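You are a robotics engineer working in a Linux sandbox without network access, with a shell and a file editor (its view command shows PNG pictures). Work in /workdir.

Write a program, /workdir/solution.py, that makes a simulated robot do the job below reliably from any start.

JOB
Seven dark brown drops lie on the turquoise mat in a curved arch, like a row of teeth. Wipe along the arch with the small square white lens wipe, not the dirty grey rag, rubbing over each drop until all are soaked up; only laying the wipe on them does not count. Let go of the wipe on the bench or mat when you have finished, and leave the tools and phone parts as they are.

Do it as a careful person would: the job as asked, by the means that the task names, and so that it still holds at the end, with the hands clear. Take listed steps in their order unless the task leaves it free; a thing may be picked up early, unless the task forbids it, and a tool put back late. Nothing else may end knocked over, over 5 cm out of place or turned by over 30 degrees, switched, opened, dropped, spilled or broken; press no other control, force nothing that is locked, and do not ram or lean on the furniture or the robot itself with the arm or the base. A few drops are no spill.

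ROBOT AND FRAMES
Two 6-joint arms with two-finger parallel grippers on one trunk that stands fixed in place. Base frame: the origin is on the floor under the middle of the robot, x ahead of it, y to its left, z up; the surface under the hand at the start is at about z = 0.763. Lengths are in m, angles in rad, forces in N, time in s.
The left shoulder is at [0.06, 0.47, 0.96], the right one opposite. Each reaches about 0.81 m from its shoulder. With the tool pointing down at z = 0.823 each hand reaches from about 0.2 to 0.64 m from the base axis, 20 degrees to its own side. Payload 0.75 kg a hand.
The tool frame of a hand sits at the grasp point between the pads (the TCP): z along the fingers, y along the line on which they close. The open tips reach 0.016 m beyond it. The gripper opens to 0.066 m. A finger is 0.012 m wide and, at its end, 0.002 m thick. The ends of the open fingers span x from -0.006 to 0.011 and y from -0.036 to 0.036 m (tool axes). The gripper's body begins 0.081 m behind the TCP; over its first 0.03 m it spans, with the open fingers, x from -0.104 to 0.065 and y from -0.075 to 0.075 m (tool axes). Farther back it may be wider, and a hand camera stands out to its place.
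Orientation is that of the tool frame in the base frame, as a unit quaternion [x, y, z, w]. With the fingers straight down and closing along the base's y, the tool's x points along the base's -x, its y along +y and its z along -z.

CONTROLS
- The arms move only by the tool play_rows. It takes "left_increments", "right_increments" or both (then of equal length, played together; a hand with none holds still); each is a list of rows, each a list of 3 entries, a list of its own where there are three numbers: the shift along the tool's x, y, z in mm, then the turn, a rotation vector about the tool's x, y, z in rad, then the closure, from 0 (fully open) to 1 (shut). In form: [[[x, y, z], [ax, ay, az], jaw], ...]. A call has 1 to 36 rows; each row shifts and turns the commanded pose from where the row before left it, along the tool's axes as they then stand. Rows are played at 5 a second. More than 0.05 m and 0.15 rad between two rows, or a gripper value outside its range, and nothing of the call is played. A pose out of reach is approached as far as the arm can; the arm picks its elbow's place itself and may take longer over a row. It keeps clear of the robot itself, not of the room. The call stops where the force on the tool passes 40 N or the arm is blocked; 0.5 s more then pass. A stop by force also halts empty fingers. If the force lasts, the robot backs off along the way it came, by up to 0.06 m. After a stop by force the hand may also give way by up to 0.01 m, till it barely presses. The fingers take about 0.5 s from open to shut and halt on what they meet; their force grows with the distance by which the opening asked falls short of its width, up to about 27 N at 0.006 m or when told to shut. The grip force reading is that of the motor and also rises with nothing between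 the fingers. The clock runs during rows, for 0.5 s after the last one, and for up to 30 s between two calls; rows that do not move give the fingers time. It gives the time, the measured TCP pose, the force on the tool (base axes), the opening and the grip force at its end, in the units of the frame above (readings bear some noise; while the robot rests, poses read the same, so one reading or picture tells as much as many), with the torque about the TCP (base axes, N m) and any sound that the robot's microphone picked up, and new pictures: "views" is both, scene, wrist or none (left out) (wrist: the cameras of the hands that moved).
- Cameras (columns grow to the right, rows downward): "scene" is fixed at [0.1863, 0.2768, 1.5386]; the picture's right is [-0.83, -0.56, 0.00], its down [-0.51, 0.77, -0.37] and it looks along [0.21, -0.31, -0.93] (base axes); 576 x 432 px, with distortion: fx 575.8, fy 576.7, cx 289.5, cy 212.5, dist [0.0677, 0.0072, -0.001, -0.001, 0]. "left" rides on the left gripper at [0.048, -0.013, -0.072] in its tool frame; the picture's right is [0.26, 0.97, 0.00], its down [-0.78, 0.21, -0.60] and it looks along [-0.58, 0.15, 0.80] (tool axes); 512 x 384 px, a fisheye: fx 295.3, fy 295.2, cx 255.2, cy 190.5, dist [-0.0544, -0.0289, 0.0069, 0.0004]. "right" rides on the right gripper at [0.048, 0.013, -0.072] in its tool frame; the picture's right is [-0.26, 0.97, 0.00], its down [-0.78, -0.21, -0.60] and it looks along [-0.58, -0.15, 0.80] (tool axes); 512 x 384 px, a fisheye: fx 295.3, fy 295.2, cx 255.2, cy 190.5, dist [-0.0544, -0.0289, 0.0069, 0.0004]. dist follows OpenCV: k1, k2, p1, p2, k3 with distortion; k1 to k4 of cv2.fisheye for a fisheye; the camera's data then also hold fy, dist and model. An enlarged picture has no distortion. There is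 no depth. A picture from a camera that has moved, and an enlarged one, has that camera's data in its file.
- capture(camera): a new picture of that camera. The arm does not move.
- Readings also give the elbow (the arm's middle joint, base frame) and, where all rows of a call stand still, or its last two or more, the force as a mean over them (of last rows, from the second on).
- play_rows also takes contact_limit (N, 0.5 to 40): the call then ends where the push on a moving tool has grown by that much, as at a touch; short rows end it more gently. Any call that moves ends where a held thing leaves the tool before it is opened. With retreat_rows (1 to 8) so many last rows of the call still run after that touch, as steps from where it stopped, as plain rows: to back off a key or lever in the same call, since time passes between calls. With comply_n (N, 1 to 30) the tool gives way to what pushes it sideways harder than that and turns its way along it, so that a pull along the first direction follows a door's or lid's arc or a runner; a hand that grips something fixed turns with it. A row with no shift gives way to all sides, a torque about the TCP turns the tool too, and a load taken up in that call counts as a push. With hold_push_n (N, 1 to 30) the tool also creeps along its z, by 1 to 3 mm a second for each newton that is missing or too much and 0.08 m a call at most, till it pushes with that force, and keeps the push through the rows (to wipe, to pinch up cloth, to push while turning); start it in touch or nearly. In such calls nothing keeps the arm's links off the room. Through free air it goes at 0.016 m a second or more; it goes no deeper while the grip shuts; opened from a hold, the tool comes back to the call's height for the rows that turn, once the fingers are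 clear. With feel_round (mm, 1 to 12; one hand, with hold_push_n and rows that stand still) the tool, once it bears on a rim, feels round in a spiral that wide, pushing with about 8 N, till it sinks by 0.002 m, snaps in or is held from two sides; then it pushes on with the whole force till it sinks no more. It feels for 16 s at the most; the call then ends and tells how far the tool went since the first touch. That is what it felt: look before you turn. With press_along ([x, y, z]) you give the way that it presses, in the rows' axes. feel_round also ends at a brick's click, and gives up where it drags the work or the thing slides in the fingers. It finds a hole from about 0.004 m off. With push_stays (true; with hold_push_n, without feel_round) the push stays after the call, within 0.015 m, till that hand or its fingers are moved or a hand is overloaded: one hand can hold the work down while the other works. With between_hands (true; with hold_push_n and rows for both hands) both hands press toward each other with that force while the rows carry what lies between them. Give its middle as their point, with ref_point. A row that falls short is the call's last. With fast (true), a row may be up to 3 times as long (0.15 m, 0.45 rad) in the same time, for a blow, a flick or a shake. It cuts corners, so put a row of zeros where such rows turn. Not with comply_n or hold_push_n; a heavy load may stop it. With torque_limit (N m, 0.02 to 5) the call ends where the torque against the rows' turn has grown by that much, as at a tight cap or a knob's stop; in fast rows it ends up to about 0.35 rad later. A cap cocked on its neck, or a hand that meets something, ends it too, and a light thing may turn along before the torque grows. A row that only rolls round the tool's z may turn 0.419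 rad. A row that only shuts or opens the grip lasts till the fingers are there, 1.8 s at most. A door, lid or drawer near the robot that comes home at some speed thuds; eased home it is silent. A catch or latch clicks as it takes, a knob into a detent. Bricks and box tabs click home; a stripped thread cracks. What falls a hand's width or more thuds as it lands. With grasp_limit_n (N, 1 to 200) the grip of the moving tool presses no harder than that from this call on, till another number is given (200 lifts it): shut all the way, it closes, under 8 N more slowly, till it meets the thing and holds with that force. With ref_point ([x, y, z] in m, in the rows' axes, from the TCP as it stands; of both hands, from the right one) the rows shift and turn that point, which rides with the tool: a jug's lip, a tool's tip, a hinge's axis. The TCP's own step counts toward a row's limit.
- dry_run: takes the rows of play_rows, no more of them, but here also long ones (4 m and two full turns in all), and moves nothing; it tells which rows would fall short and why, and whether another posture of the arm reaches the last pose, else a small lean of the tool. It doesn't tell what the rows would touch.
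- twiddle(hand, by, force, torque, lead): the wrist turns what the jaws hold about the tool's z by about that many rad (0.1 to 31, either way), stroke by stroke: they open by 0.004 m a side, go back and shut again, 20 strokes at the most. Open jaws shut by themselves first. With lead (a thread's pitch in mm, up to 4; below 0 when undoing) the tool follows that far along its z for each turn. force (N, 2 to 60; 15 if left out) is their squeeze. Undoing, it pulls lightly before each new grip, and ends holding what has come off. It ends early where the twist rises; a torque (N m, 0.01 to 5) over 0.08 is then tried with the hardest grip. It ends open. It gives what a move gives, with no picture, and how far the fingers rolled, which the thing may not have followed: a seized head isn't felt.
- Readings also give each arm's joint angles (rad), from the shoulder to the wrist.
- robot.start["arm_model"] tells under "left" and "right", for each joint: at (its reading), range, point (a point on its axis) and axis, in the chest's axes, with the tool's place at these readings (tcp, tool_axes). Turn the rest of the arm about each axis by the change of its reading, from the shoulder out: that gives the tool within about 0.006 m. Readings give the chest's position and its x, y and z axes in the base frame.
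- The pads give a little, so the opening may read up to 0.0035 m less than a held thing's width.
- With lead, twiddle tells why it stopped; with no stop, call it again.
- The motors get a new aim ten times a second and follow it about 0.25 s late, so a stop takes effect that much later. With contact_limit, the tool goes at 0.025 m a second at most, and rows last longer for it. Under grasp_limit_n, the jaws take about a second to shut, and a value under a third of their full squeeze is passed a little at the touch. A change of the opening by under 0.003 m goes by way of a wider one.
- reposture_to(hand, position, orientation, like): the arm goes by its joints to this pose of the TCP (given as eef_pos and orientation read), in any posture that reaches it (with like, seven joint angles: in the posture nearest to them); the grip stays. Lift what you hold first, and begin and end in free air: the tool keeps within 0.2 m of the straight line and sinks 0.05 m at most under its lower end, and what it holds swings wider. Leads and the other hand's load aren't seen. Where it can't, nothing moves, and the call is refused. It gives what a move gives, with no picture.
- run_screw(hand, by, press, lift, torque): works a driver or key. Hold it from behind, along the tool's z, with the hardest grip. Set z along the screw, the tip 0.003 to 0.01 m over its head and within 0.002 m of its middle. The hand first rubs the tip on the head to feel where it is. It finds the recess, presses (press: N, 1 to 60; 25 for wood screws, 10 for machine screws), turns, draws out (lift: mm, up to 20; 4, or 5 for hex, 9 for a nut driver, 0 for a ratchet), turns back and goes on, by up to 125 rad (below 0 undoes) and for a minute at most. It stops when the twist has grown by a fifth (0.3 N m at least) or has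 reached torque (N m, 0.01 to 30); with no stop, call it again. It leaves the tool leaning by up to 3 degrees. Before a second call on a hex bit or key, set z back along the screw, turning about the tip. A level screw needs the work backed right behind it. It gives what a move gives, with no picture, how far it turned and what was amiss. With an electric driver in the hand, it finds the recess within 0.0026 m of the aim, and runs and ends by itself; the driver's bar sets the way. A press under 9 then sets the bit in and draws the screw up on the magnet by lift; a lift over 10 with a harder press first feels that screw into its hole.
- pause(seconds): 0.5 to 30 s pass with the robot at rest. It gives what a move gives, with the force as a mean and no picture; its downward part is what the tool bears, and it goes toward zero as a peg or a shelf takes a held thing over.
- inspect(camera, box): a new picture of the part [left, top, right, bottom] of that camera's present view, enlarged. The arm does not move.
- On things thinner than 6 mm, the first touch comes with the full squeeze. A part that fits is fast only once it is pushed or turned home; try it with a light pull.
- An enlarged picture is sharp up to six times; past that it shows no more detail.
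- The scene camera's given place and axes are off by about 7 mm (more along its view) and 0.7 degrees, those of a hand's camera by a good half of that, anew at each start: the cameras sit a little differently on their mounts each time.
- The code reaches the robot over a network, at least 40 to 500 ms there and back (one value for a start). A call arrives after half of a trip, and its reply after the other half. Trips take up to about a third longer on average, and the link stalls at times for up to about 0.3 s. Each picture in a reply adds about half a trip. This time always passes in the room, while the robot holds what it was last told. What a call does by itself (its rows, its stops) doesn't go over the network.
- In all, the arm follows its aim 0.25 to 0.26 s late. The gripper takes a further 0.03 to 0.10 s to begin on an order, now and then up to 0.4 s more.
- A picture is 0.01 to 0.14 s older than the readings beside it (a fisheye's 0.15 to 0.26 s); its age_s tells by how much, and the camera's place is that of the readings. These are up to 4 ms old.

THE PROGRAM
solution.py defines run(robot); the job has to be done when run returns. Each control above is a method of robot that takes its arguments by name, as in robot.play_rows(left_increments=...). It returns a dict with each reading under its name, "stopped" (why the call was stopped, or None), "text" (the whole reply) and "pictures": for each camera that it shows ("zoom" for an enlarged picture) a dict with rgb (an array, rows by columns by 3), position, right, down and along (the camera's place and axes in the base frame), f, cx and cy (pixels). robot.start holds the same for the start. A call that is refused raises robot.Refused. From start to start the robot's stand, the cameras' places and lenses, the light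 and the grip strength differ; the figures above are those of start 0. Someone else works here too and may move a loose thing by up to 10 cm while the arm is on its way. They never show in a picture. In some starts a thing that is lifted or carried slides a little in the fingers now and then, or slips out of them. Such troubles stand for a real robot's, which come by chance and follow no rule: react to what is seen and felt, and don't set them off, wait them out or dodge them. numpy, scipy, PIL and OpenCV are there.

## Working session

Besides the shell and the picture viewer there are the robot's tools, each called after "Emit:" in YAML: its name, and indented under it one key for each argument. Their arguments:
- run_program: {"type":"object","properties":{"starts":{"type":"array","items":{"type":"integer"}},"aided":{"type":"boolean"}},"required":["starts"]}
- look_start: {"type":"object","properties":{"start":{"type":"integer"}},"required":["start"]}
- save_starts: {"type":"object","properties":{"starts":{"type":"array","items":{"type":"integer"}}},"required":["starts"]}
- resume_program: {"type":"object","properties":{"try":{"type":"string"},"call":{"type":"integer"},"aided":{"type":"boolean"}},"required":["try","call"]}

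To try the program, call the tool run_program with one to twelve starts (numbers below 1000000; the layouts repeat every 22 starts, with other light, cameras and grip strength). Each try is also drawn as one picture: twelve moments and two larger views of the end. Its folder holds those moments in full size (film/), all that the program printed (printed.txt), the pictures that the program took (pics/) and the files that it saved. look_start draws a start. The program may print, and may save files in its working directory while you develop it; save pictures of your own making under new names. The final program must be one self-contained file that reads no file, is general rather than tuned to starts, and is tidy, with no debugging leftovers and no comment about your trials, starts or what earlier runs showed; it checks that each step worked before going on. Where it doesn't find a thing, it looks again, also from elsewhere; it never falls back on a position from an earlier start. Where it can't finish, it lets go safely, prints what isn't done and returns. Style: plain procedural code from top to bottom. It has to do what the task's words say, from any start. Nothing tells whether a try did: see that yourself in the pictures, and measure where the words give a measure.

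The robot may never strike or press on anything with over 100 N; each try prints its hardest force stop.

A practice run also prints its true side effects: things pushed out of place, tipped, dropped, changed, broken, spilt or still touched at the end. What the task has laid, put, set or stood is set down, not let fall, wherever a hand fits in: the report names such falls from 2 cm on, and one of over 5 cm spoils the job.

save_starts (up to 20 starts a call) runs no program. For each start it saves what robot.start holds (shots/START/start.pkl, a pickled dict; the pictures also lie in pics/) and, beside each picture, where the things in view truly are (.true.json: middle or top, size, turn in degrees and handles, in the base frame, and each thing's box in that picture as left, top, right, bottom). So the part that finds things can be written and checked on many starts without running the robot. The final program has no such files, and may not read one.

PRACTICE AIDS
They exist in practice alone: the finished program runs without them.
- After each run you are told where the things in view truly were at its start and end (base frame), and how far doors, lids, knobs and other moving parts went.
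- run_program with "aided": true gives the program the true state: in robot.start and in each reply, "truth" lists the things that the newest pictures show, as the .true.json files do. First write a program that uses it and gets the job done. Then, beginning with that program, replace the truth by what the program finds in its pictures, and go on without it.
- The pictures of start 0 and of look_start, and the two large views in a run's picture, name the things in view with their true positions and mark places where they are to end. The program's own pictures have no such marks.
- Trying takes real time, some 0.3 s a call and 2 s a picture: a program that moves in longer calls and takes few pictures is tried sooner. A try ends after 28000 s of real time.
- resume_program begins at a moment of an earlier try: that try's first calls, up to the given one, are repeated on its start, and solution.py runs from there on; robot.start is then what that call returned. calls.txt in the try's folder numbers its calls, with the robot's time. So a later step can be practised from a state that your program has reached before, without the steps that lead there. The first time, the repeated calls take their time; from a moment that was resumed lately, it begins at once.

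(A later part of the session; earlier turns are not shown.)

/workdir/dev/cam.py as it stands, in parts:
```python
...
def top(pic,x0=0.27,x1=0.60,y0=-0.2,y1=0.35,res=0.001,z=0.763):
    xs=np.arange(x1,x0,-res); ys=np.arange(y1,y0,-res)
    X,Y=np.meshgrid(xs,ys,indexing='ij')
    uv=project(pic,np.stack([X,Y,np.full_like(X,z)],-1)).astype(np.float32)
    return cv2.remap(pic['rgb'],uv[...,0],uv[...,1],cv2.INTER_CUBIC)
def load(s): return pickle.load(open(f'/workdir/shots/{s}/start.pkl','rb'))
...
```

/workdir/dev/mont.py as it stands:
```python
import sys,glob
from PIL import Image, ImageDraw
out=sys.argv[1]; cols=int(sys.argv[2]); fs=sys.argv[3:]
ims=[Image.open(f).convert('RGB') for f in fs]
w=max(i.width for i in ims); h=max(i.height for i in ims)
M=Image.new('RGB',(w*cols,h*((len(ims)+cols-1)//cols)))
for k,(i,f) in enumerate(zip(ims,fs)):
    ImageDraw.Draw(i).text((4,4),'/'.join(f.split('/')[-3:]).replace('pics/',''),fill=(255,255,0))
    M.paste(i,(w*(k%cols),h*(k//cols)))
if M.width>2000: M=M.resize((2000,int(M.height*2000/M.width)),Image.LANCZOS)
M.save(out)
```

```bash
cd /workdir; for s in 0 1 2; do echo == $s; head -24 runs/005_start$s/printed.txt | cut -c1-260; grep -n "stop [^N]" runs/005_start$s/printed.txt; done; python3 dev/mont.py /tmp/a.png 6 runs/005_start[012]/pics/*_zoom.png; python3 dev/mont.py /tmp/b.png 5 runs/005_start1/pics/*_left.png
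```

```text
== 0
D [[0.39994347826086957, 0.1160173913043478], [0.42590639269406394, 0.10945662100456621], [0.44319032258064517, 0.0925548387096774], [0.4505487364620939, 0.06745006016847171], [0.4431880341880342, 0.044031339031339045], [0.4256081081081081, 0.02463213213213216
W [[0.37028970336914063, 0.24544494628906247], [0.4412411193847656, 0.2282445678710937], [0.4209115295410156, 0.14438507080078122], [0.34996011352539064, 0.16158544921874995]]
TW [[0.436, 0.224, 0.766], [0.365, 0.242, 0.767], [0.343, 0.156, 0.763], [0.415, 0.139, 0.764]]
off [-0.0056 -0.0049]
arch t 12.0 p [0.444  0.0667 0.8702] aim-p [-2.6 -4.  -0.2] F [-17.4, 19.4, -2.3] open 0.0657 g 0.1 stop None
hi t 16.2 p [0.3972 0.1907 0.86  ] aim-p [ 2.8 -0.7 10. ] F [13.3, -12.2, -3.8] open 0.0657 g 0.1 stop None
lo t 21.4 p [0.3984 0.1908 0.7987] aim-p [-3.7  0.5 -5.6] F [3.6, -1.5, 6.4] open 0.0461 g 0.0 stop None
touch t 24.4 p [0.3989 0.1904 0.7855] aim-p [-4.2  0.9  7.6] F [3.2, -1.3, 6.3] open 0.0461 g 0.1 stop None
touch t 26.6 p [0.399  0.1903 0.7807] aim-p [-4.3  1.  12.4] F [3.9, -2.5, 14.5] open 0.0465 g 0.9 stop None
touch t 28.9 p [0.399  0.1904 0.7807] aim-p [-4.3  0.9 12.4] F [-0.7, 1.5, 9.0] open 0.0464 g 0.9 stop None
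pinch t 33.0 p [0.3985 0.1907 0.7786] aim-p [-3.8  0.6 14.5] F [-7.0, 6.6, 10.5] open 0.0 g 18.9 stop None
lift t 35.1 p [0.3906 0.1965 0.8069] aim-p [ 4.1 -5.2 12.1] F [1.5, -0.1, -8.3] open 0.0 g 19.2 stop None
over t 41.5 p [0.3828 0.1124 0.7967] aim-p [-4.2  1.7 -8.4] F [4.2, -3.5, 6.0] open 0.0 g 18.9 stop None
touch t 43.7 p [0.3826 0.1125 0.7882] aim-p [-4.   1.6  0.1] F [3.0, -4.2, 5.2] open 0.0 g 19.4 stop None
touch t 45.9 p [0.3824 0.1126 0.7806] aim-p [-3.8  1.5  7.7] F [1.7, -2.4, 4.8] open 0.0 g 19.2 stop None
touch t 48.1 p [0.3823 0.1128 0.7771] aim-p [-3.7  1.3 11.2] F [2.3, -2.0, 10.6] open 0.0 g 19.3 stop None
touch t 50.3 p [0.3822 0.1128 0.7771] aim-p [-3.6  1.3 11.2] F [2.3, -1.6, 8.0] open 0.0 g 19.0 stop None
wipe err [-5.9 -1.4] t 54.2 p [0.3884 0.1097 0.7773] aim-p [ 8.3  1.8 11. ] F [-23.8, 17.8, 14.1] open 0.0 g 19.2 stop None
wipe err [6.3 1.8] t 56.2 p [0.4266 0.1063 0.7772] aim-p [ 2.  -0.  11.1] F [-16.5, 14.9, 4.0] open 0.0 g 19.2 stop None
wipe err [1.6 1.5] t 58.0 p [0.4392 0.0891 0.777 ] aim-p [-2.5 -5.7 11.3] F [-18.6, 21.9, 8.0] open 0.0 g 19.8 stop None
wipe err [-0.8 -2.1] t 59.8 p [0.4441 0.0604 0.7769] aim-p [-3.4 -4.3 11.4] F [-18.8, 22.7, 4.1] open 0.0 g 19.2 stop None
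wipe err [1.6 2.3] t 61.7 p [0.4392 0.0414 0.7768] aim-p [-8.1 -6.4 11.5] F [-17.2, 22.7, 4.0] open 0.0 g 19.3 stop None
wipe err [4.4 5.2] t 63.7 p [0.4244 0.0249 0.7766] aim-p [-14.7 -10.4  11.7] F [-10.9, 24.3, 6.1] open 0.0 g 19.0 stop None
wipe err [10.1  3.4] t 65.7 p [0.405  0.0173 0.7765] aim-p [-26.4 -11.4  11.8] F [25.9, -16.2, 6.3] open 0.0 g 18.9 stop None
== 1
D [[0.3556534508076359, 0.14844933920704845], [0.38188435374149665, 0.14096485260770975], [0.39957989417989426, 0.12329312169312173], [0.407015923566879, 0.09786093418259023], [0.39908906882591094, 0.0739190283400809], [0.3813135704874836, 0.05395915678524371]
W [[0.32629409790039066, 0.28117645263671875], [0.3985293884277344, 0.26311763000488275], [0.3771176452636719, 0.17747055053710936], [0.30488235473632813, 0.19552935791015624]]
TW [[0.386, 0.274, 0.766], [0.315, 0.292, 0.767], [0.293, 0.207, 0.763], [0.365, 0.189, 0.764]]
off [-0.0117  0.0107]
arch t 8.7 p [0.3918 0.1114 0.8711] aim-p [-0.7 -2.6 -1.1] F [-9.1, 9.8, 1.6] open 0.0661 g 0.1 stop None
hi t 11.6 p [0.3491 0.2398 0.8622] aim-p [0.9 0.2 7.8] F [12.0, -10.6, -3.2] open 0.0661 g 0.1 stop None
lo t 14.8 p [0.3491 0.2404 0.7989] aim-p [-4.9  1.  -5.9] F [3.0, -1.6, 6.7] open 0.0463 g 0.1 stop None
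touch t 16.8 p [0.3489 0.2405 0.7891] aim-p [-4.7  0.9  3.9] F [3.5, -2.3, 5.8] open 0.0463 g 0.0 stop None
touch t 18.6 p [0.3488 0.2402 0.7816] aim-p [-4.6  1.2 11.4] F [-1.0, 1.7, 16.0] open 0.0456 g 0.1 stop None
touch t 20.4 p [0.3487 0.2403 0.7816] aim-p [-4.5  1.1 11.4] F [2.6, -1.1, 12.5] open 0.0455 g 0.1 stop None
pinch t 23.9 p [0.3483 0.2392 0.7809] aim-p [-4.1  2.2 12.1] F [-1.7, -0.1, 11.6] open 0.0012 g 29.2 stop None
lift t 25.4 p [0.3415 0.2461 0.8113] aim-p [ 2.7 -4.7  7.7] F [-0.5, 2.5, -10.1] open 0.0012 g 28.8 stop None
over t 29.5 p [0.3325 0.1615 0.7951] aim-p [-5.2  1.7 -8.8] F [3.4, -1.9, 6.4] open 0.0012 g 29.4 stop None
touch t 31.3 p [0.3313 0.1616 0.789 ] aim-p [-4.   1.6 -2.7] F [2.2, -3.5, 6.1] open 0.0012 g 29.1 stop None
touch t 33.2 p [0.3314 0.1617 0.7823] aim-p [-4.1  1.5  4. ] F [2.1, -1.7, 6.1] open 0.0012 g 29.0 stop None
touch t 35.0 p [0.3312 0.1617 0.7811] aim-p [-3.9  1.5  5.2] F [0.1, -0.2, 11.0] open 0.0012 g 29.2 stop None
touch t 36.8 p [0.3312 0.1618 0.7811] aim-p [-3.9  1.4  5.2] F [1.1, 0.1, 8.3] open 0.0012 g 28.7 stop None
wipe err [-1.3 -1.5] t 39.3 p [0.3426 0.1576 0.7809] aim-p [3.3 1.7 5.4] F [-15.7, 10.6, 9.5] open 0.0012 g 28.9 stop None
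wipe err [ 0.  -0.2] t 40.9 p [0.3702 0.1514 0.781 ] aim-p [3.3 1.9 5.3] F [-15.8, 11.7, 9.2] open 0.0012 g 28.6 stop None
wipe err [1.2 0.2] t 42.3 p [0.3891 0.1342 0.7813] aim-p [ 0.4 -1.2  5. ] F [-14.2, 15.6, 8.2] open 0.0012 g 28.7 stop None
wipe err [1.8 2.5] t 43.7 p [0.3971 0.111  0.7813] aim-p [-4.2 -5.3  5. ] F [-12.5, 17.8, 8.9] open 0.0012 g 29.9 stop None
wipe err [0.8 0.9] t 45.3 p [0.3882 0.0855 0.781 ] aim-p [-8.5 -6.   5.3] F [-10.9, 19.6, 8.9] open 0.0012 g 28.5 stop None
wipe err [-0.   1.1] t 47.0 p [0.3696 0.0657 0.7816] aim-p [-10.4  -5.9   4.7] F [-7.6, 19.3, 8.1] open 0.0012 g 29.1 stop None
wipe err [7.1 1.7] t 48.4 p [0.3508 0.0605 0.7812] aim-p [-19.3  -4.7   5.1] F [18.5, -12.0, 7.3] open 0.0012 g 28.7 stop None
== 2
D [[0.40886301369863015, 0.17375190258751905], [0.43532552083333337, 0.16729557291666663], [0.4528309523809524, 0.15013571428571426], [0.4603438735177866, 0.1248076416337286], [0.4529247863247864, 0.1007777777777778], [0.4357851851851853, 0.08093925925925927],
W [[0.3788040161132813, 0.3054414825439453], [0.45021336364746095, 0.2881301116943359], [0.4294258422851563, 0.20238165283203124], [0.3580164794921875, 0.2196929931640625]]
TW [[0.436, 0.274, 0.766], [0.365, 0.292, 0.767], [0.343, 0.206, 0.763], [0.415, 0.189, 0.764]]
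off [-0.0141 -0.0139]
arch t 9.8 p [0.4446 0.1135 0.8716] aim-p [-2.1 -2.7 -1.6] F [-15.5, 15.0, -1.2] open 0.0661 g 0.1 stop None
hi t 13.1 p [0.4001 0.2391 0.8626] aim-p [-0.1  0.9  7.4] F [13.4, -10.4, -3.9] open 0.0661 g 0.1 stop None
lo t 17.0 p [0.3986 0.2408 0.7973] aim-p [-4.7  0.9 -6.8] F [2.7, -2.0, 6.7] open 0.0459 g 0.0 stop None
touch t 19.3 p [0.3991 0.2401 0.7857] aim-p [-5.2  1.6  4.8] F [4.6, -2.8, 5.3] open 0.0459 g 0.0 stop None
touch t 21.2 p [0.3992 0.2401 0.7812] aim-p [-5.3  1.6  9.3] F [0.3, 0.4, 14.3] open 0.0458 g 0.0 stop None
touch t 23.2 p [0.3991 0.2402 0.7813] aim-p [-5.2  1.5  9.2] F [-0.2, -0.6, 10.0] open 0.0459 g 0.1 stop None
pinch t 27.1 p [0.3983 0.2385 0.7804] aim-p [-4.4  3.2 10.1] F [-2.6, 0.0, 11.6] open 0.0016 g 31.5 stop None
lift t 28.7 p [0.3888 0.2461 0.8081] aim-p [ 5.1 -4.4 10.9] F [-2.3, 1.7, -9.1] open 0.0016 g 31.9 stop None
over t 33.5 p [0.3816 0.1625 0.7947] aim-p [-3.9 -0.1 -9.4] F [3.8, -3.4, 5.5] open 0.0016 g 31.1 stop None
touch t 35.4 p [0.3813 0.1624 0.7878] aim-p [-3.6  0.  -2.5] F [3.3, -2.9, 6.1] open 0.0016 g 32.2 stop None
touch t 37.4 p [0.3812 0.1625 0.781 ] aim-p [-3.5 -0.1  4.3] F [3.1, -2.5, 6.5] open 0.0016 g 31.4 stop None
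touch t 39.4 p [0.3812 0.1626 0.7808] aim-p [-3.5 -0.2  4.5] F [3.8, -1.5, 8.8] open 0.0016 g 31.4 stop None
wipe err [-1.  -1.5] t 42.3 p [0.3937 0.1583 0.7807] aim-p [3.5 0.2 4.6] F [-16.9, 11.1, 9.3] open 0.0016 g 31.6 stop None
wipe err [-0.3 -0.2] t 43.9 p [0.4209 0.1532 0.7808] aim-p [3.8 0.5 4.5] F [-16.6, 11.5, 7.2] open 0.0016 g 31.5 stop None
wipe err [2.2 1.2] t 45.4 p [0.4409 0.1374 0.7807] aim-p [ 0.1 -3.8  4.6] F [-17.8, 16.3, 7.7] open 0.0016 g 31.3 stop None
wipe err [1.7 1.6] t 47.1 p [0.4479 0.1125 0.7809] aim-p [-4.8 -7.1  4.4] F [-15.4, 18.9, 5.8] open 0.0016 g 31.9 stop None
wipe err [-0.   0.9] t 48.9 p [0.4388 0.0878 0.7809] aim-p [-8.  -7.8  4.4] F [-13.5, 20.0, 7.1] open 0.0016 g 31.9 stop None
wipe err [-0.9  1.5] t 50.4 p [0.4208 0.0685 0.7808] aim-p [-8.9 -8.3  4.5] F [-12.2, 19.9, 6.9] open 0.0016 g 31.3 stop None
wipe err [7.9 2.8] t 52.0 p [0.4039 0.0639 0.781 ] aim-p [-18.8  -8.1   4.3] F [21.1, -13.3, 7.1] open 0.0016 g 31.1 stop None
wipe err [3.2 0.1] t 53.5 p [0.3863 0.0583 0.7811] aim-p [-22.   -8.1   4.2] F [20.9, -13.1, 9.1] open 0.0016 g 31.8 stop None
```

View /tmp/a.png

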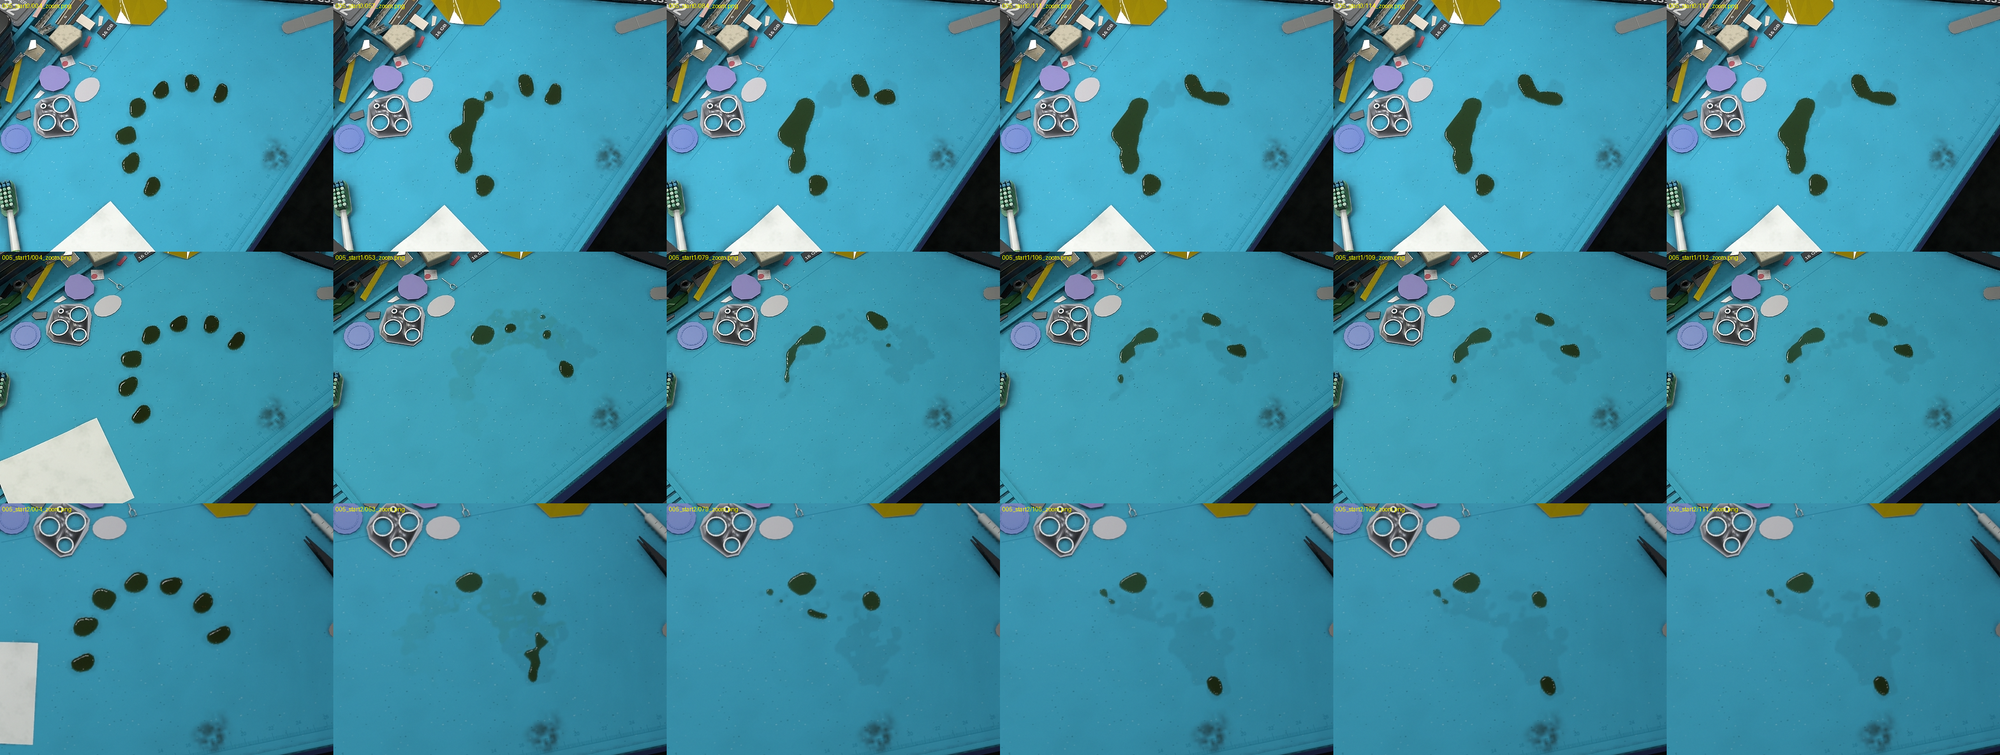

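View /tmp/b.png

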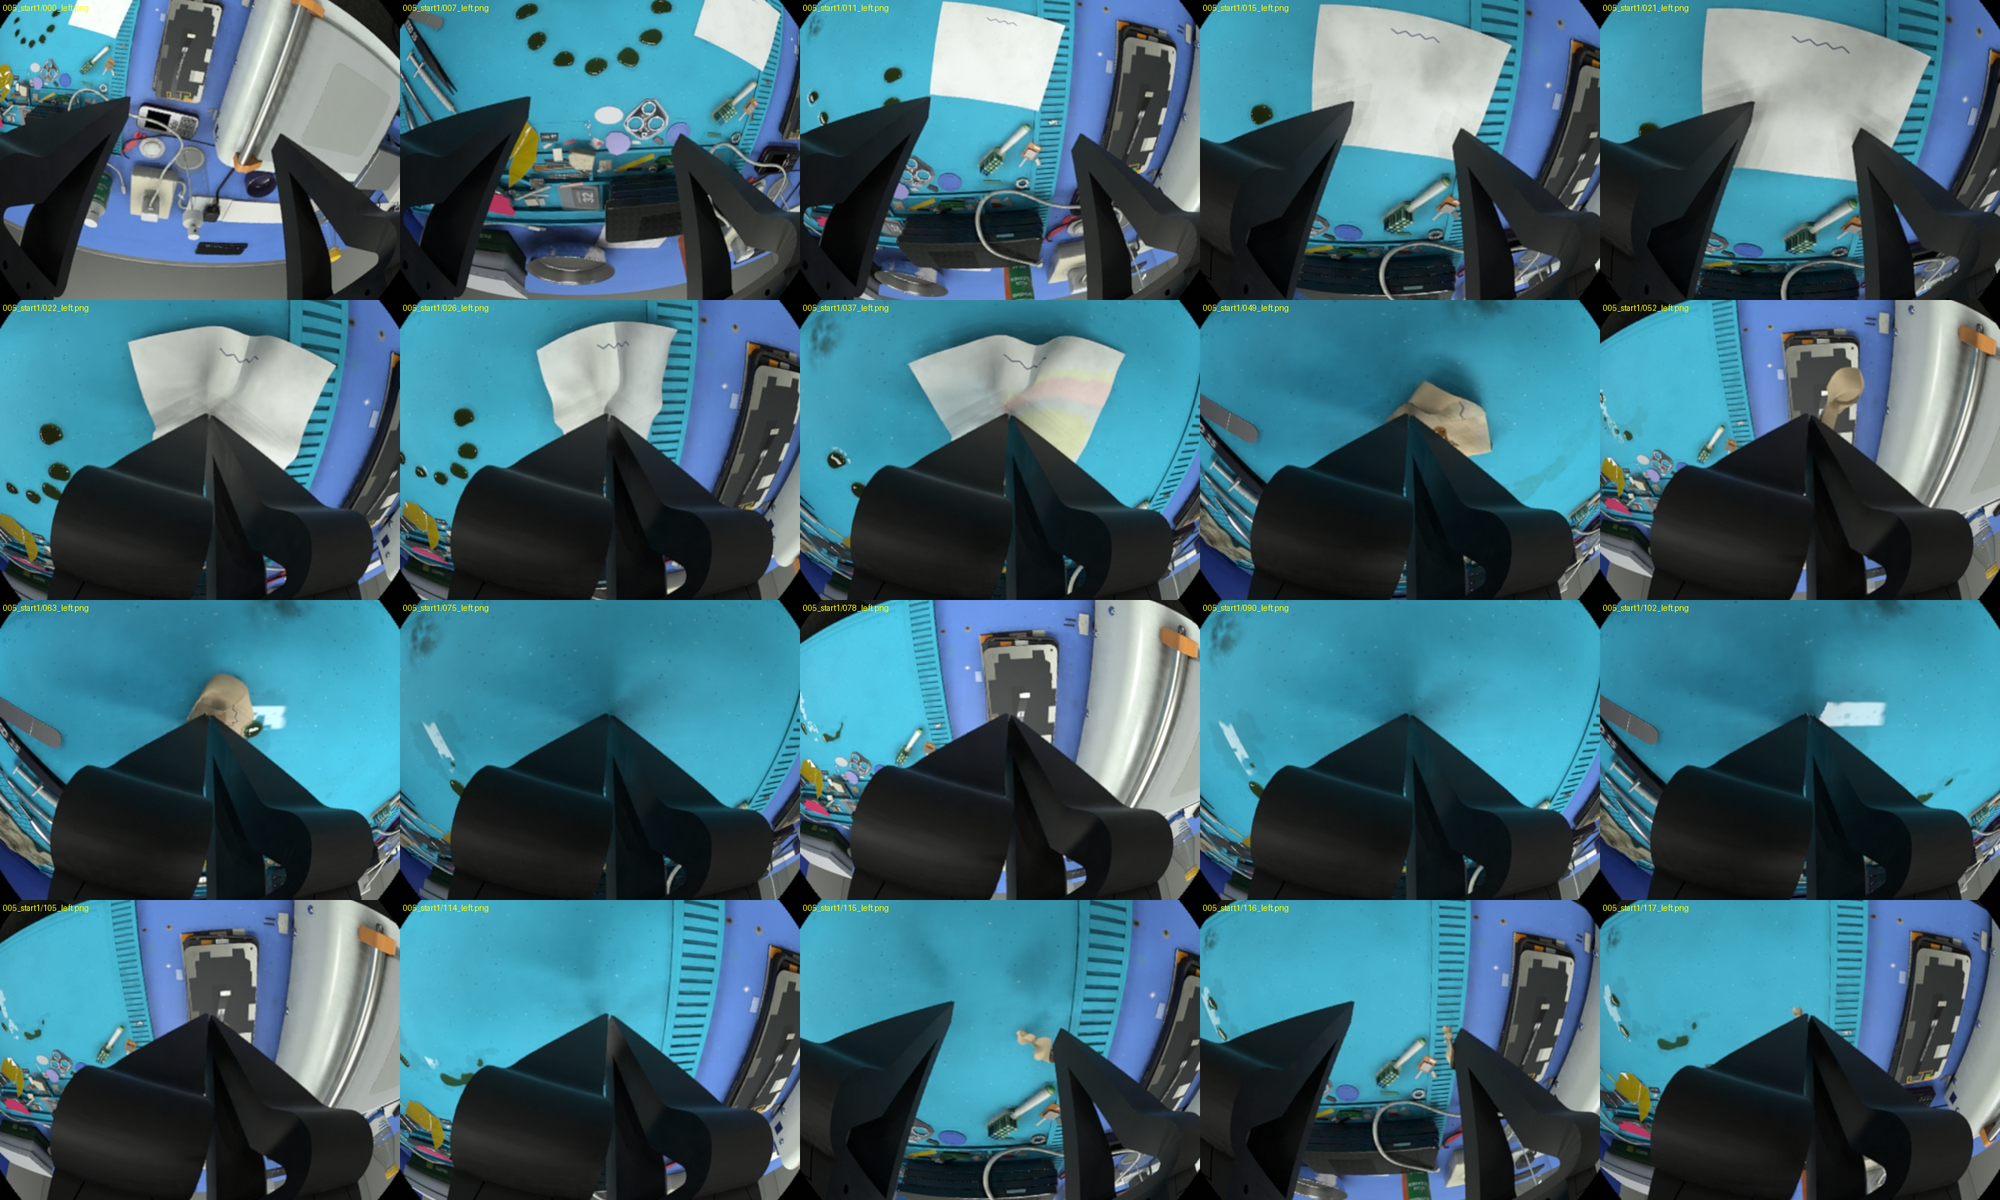

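```bash
cd /workdir; head -70 runs/005_start1/calls.txt | awk '{printf "%s:%s:%s  ",$1,$2,$4}'; echo; sed -n 24,45p runs/005_start1/printed.txt | cut -c1-200; python3 dev/mont.py /tmp/b.png 5 runs/005_start2/pics/*_left.png; python3 dev/mont.py /tmp/a.png 3 $(ls runs/005_start1/pics/*_zoom.png | head -4 | tail -3) $(ls runs/005_start2/pics/*_zoom.png | head -4 | tail -3)
```

```text
1:2.5:play_rows  2:3.7:play_rows  3:3.8:capture  4:4.2:inspect  5:7.6:play_rows  6:8.7:pause  7:8.8:capture  8:10.4:play_rows  9:11.6:pause  10:11.7:capture  11:12.9:play_rows  12:13.7:play_rows  13:14.8:pause  14:15.0:capture  15:16.8:play_rows  16:18.6:play_rows  17:20.4:play_rows  18:21.6:pause  19:21.6:capture  20:23.9:play_rows  21:25.4:play_rows  22:26.5:pause  23:26.6:capture  24:27.9:play_rows  25:28.7:play_rows  26:29.5:play_rows  27:31.3:play_rows  28:33.2:play_rows  29:35.0:play_rows  30:36.8:play_rows  31:37.9:pause  32:38.0:capture  33:39.3:play_rows  34:40.9:play_rows  35:42.3:play_rows  36:43.7:play_rows  37:45.3:play_rows  38:47.0:play_rows  39:48.4:play_rows  40:49.6:play_rows  41:50.7:pause  42:50.8:capture  43:52.3:play_rows  44:55.1:play_rows  45:55.2:inspect  46:58.1:play_rows  47:58.9:play_rows  48:59.7:play_rows  49:61.6:play_rows  50:63.4:play_rows  51:65.2:play_rows  52:66.3:pause  53:66.4:capture  54:67.7:play_rows  55:69.3:play_rows  56:70.9:play_rows  57:72.5:play_rows  58:74.1:play_rows  59:75.5:play_rows  60:77.2:play_rows  61:78.4:play_rows  62:79.5:pause  63:79.6:capture  64:81.1:play_rows  65:83.3:play_rows  66:83.5:inspect  67:85.7:play_rows  68:86.5:play_rows  69:87.4:play_rows  70:89.2:play_rows  
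wipe err [7.1 1.7] t 48.4 p [0.3508 0.0605 0.7812] aim-p [-19.3  -4.7   5.1] F [18.5, -12.0, 7.3] open 0.0012 g 28.7 stop None
wipe err [2.6 0.5] t 49.6 p [0.3334 0.0564 0.7814] aim-p [-21.9  -4.9   4.9] F [18.1, -11.3, 10.0] open 0.0012 g 29.4 stop None
lift t 52.3 p [0.311  0.0594 0.8115] aim-p [ 0.5 -7.9 17.5] F [-0.8, 2.5, -8.8] open 0.0012 g 28.8 stop None
away t 55.1 p [0.3231 0.357  0.9207] aim-p [-3.1  3.  -0.7] F [12.4, -6.0, -3.8] open 0.0012 g 28.9 stop None
over t 59.7 p [0.3313 0.055  0.7954] aim-p [-4.   0.5 -7.7] F [3.2, -2.2, 6.0] open 0.0012 g 29.2 stop None
touch t 61.6 p [0.3313 0.0553 0.7868] aim-p [-4.   0.2  0.9] F [3.3, -3.3, 5.6] open 0.0012 g 28.7 stop None
touch t 63.4 p [0.3317 0.0546 0.7814] aim-p [-4.4  0.9  6.3] F [-0.8, 1.9, 11.6] open 0.0012 g 28.7 stop None
touch t 65.2 p [0.3317 0.0547 0.7814] aim-p [-4.4  0.8  6.3] F [-0.3, 1.9, 7.9] open 0.0012 g 28.9 stop None
wipe err [-1.8 -1.4] t 67.7 p [0.3419 0.0574 0.7819] aim-p [3.2 4.1 5.8] F [-13.4, 13.9, 7.5] open 0.0012 g 29.1 stop None
wipe err [-0.9 -0.9] t 69.3 p [0.3687 0.0637 0.7816] aim-p [4.3 4.6 6.1] F [-16.0, 15.6, 8.1] open 0.0012 g 28.9 stop None
wipe err [-4.9 -6.9] t 70.9 p [0.3825 0.0777 0.7813] aim-p [ 7.3 14.5  6.4] F [6.7, -21.5, 7.3] open 0.0013 g 28.7 stop None
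wipe err [ 1.5 -0.3] t 72.5 p [0.3968 0.1082 0.7813] aim-p [ 4.1 15.9  6.4] F [8.1, -21.1, 7.9] open 0.0013 g 29.0 stop None
wipe err [3.9 3.2] t 74.1 p [0.3918 0.1372 0.7815] aim-p [-4.  12.8  6.2] F [13.9, -18.8, 7.4] open 0.0013 g 28.5 stop None
wipe err [5.6 3.5] t 75.5 p [0.3758 0.1551 0.7808] aim-p [-12.7   7.    6.9] F [18.3, -14.7, 8.3] open 0.0012 g 29.5 stop None
wipe err [3.9 2.3] t 77.2 p [0.3478 0.1614 0.7806] aim-p [-17.5   2.1   7.1] F [18.3, -9.9, 10.1] open 0.0012 g 29.0 stop None
wipe err [ 0.3 -0.4] t 78.4 p [0.3311 0.1625 0.7808] aim-p [-17.8   2.3   6.9] F [19.3, -10.4, 10.2] open 0.0012 g 28.6 stop None
lift t 81.1 p [0.312  0.171  0.8162] aim-p [ 1.3 -6.2 12.8] F [-0.3, 1.3, -10.2] open 0.0012 g 28.9 stop None
away t 83.3 p [0.3216 0.3566 0.9184] aim-p [-1.6  3.4  1.6] F [12.6, -6.5, -2.8] open 0.0012 g 29.0 stop None
over t 87.4 p [0.3321 0.1617 0.7957] aim-p [-4.8  1.2 -6.2] F [3.3, -0.9, 7.0] open 0.0012 g 28.8 stop None
touch t 89.2 p [0.3319 0.1619 0.7891] aim-p [-4.6  1.   0.4] F [1.8, -0.5, 6.5] open 0.0012 g 29.2 stop None
touch t 91.1 p [0.3319 0.1616 0.7826] aim-p [-4.6  1.3  6.9] F [2.2, -1.5, 6.3] open 0.0012 g 28.8 stop None
touch t 92.9 p [0.3322 0.1613 0.7808] aim-p [-4.9  1.6  8.7] F [1.4, -0.7, 10.7] open 0.0012 g 29.5 stop None
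```

View /tmp/b.png

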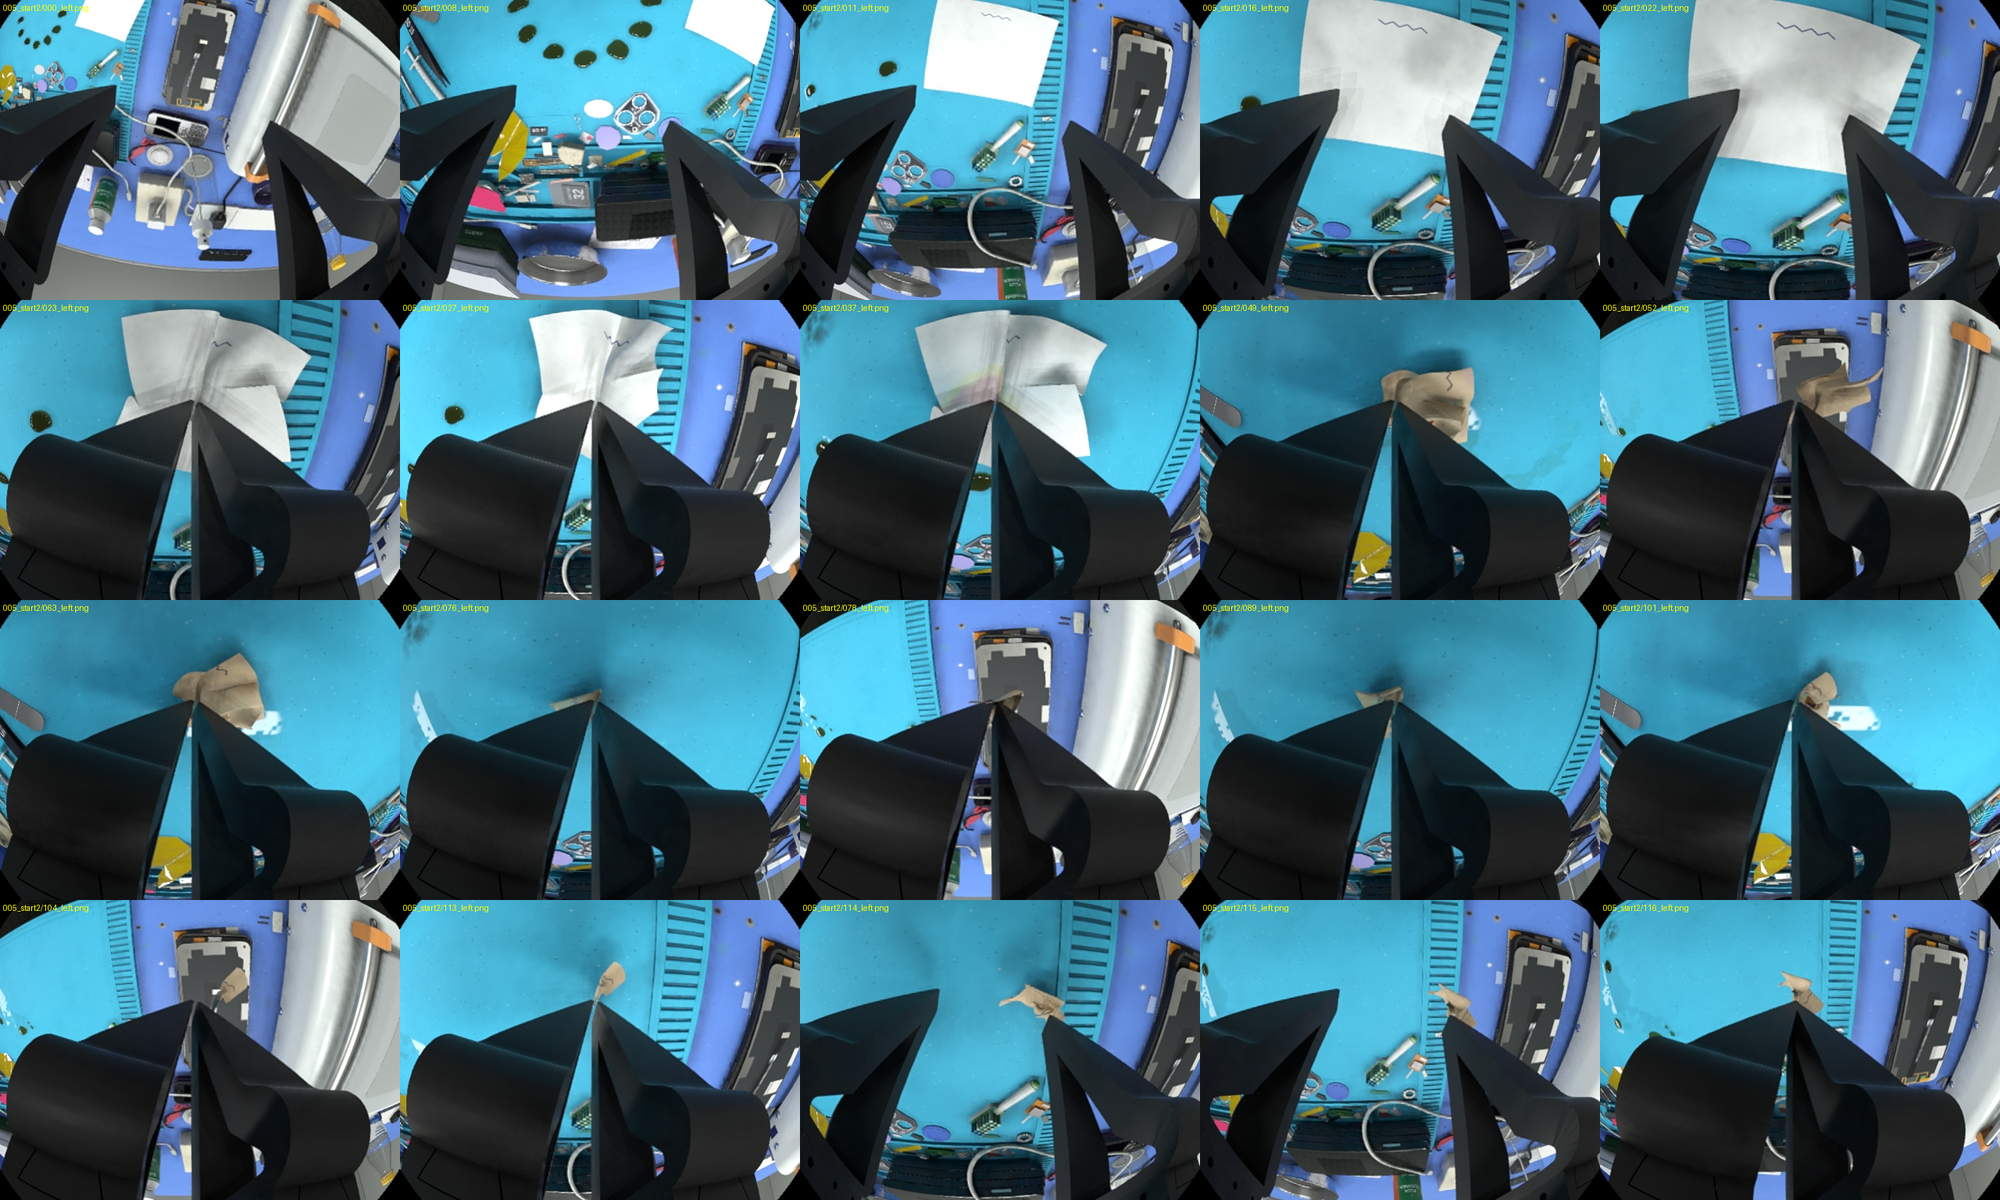

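View /tmp/a.png

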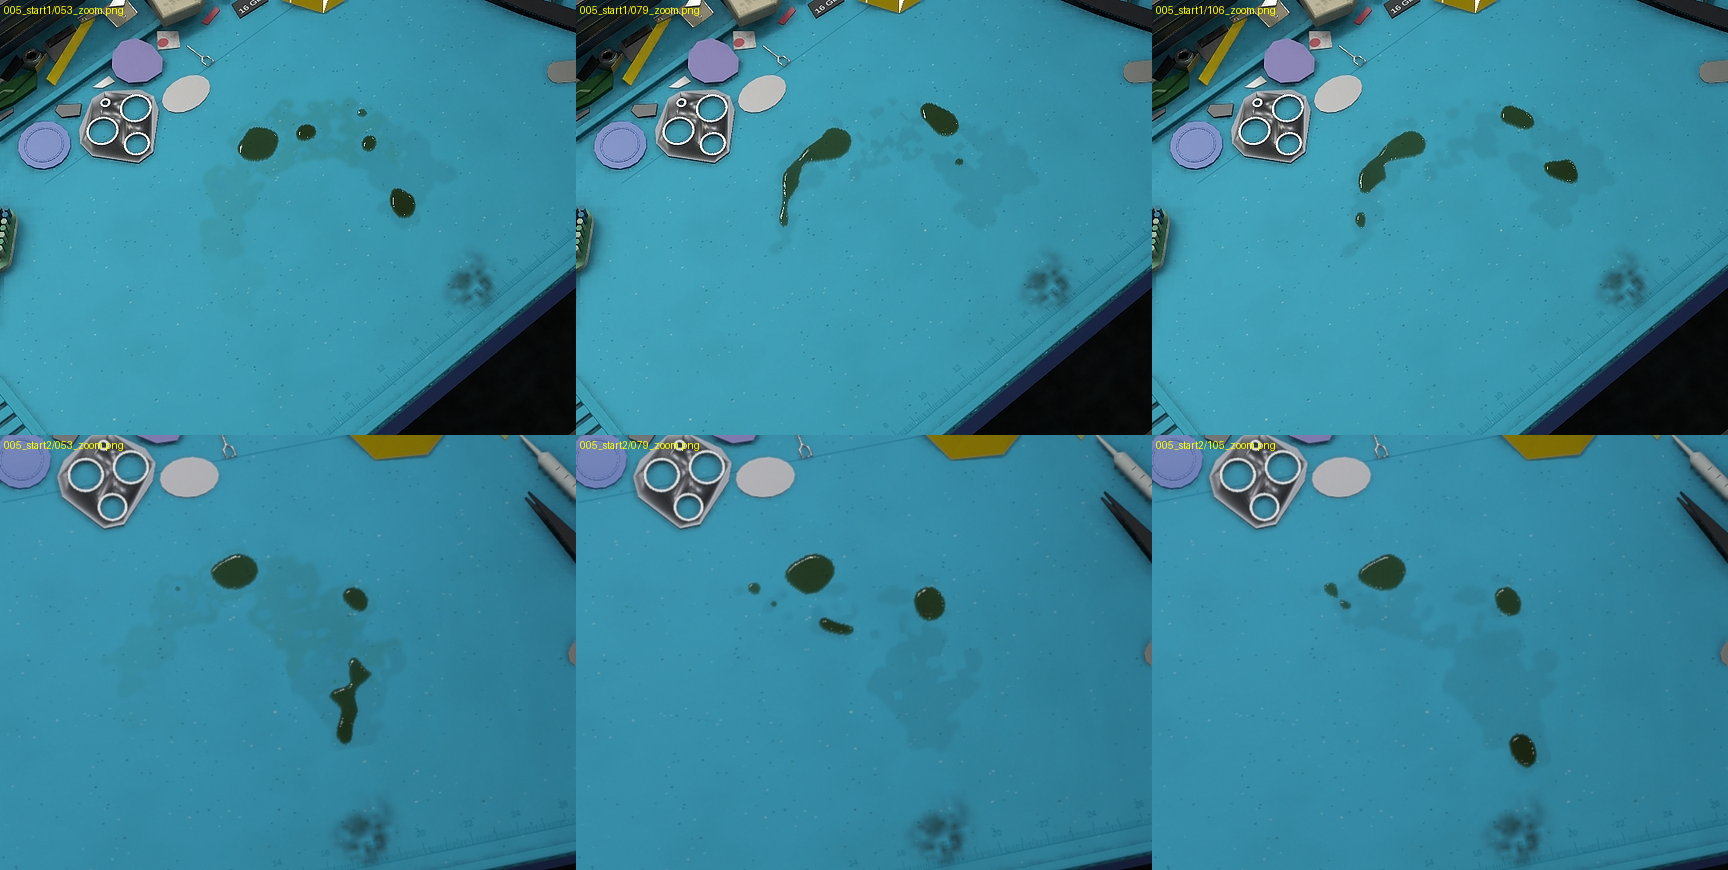

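```bash
cd /workdir; python3 dev/mont.py /tmp/a.png 3 runs/005_start[012]/pics/00[35]_scene.png shots/{1,4,13}/pics/000_right.png; ls runs/005_start1/film; python3 - <<'E'
import sys; sys.path.insert(0,'dev')
from cam import *
from PIL import Image
ims=[top(load(s)['pictures']['scene'],0.1,0.95,-0.6,0.8,0.002) for s in (0,1,4,13,25,37)]
Image.fromarray(np.vstack([np.hstack(ims[r*2:r*2+2]) for r in range(3)])).save('/tmp/b.png')
E
```

```text
00_0s.png
01_10s.png
02_24s.png
03_35s.png
04_47s.png
05_58s.png
06_76s.png
07_87s.png
08_99s.png
09_110s.png
10_135s.png
11_143s.png
```

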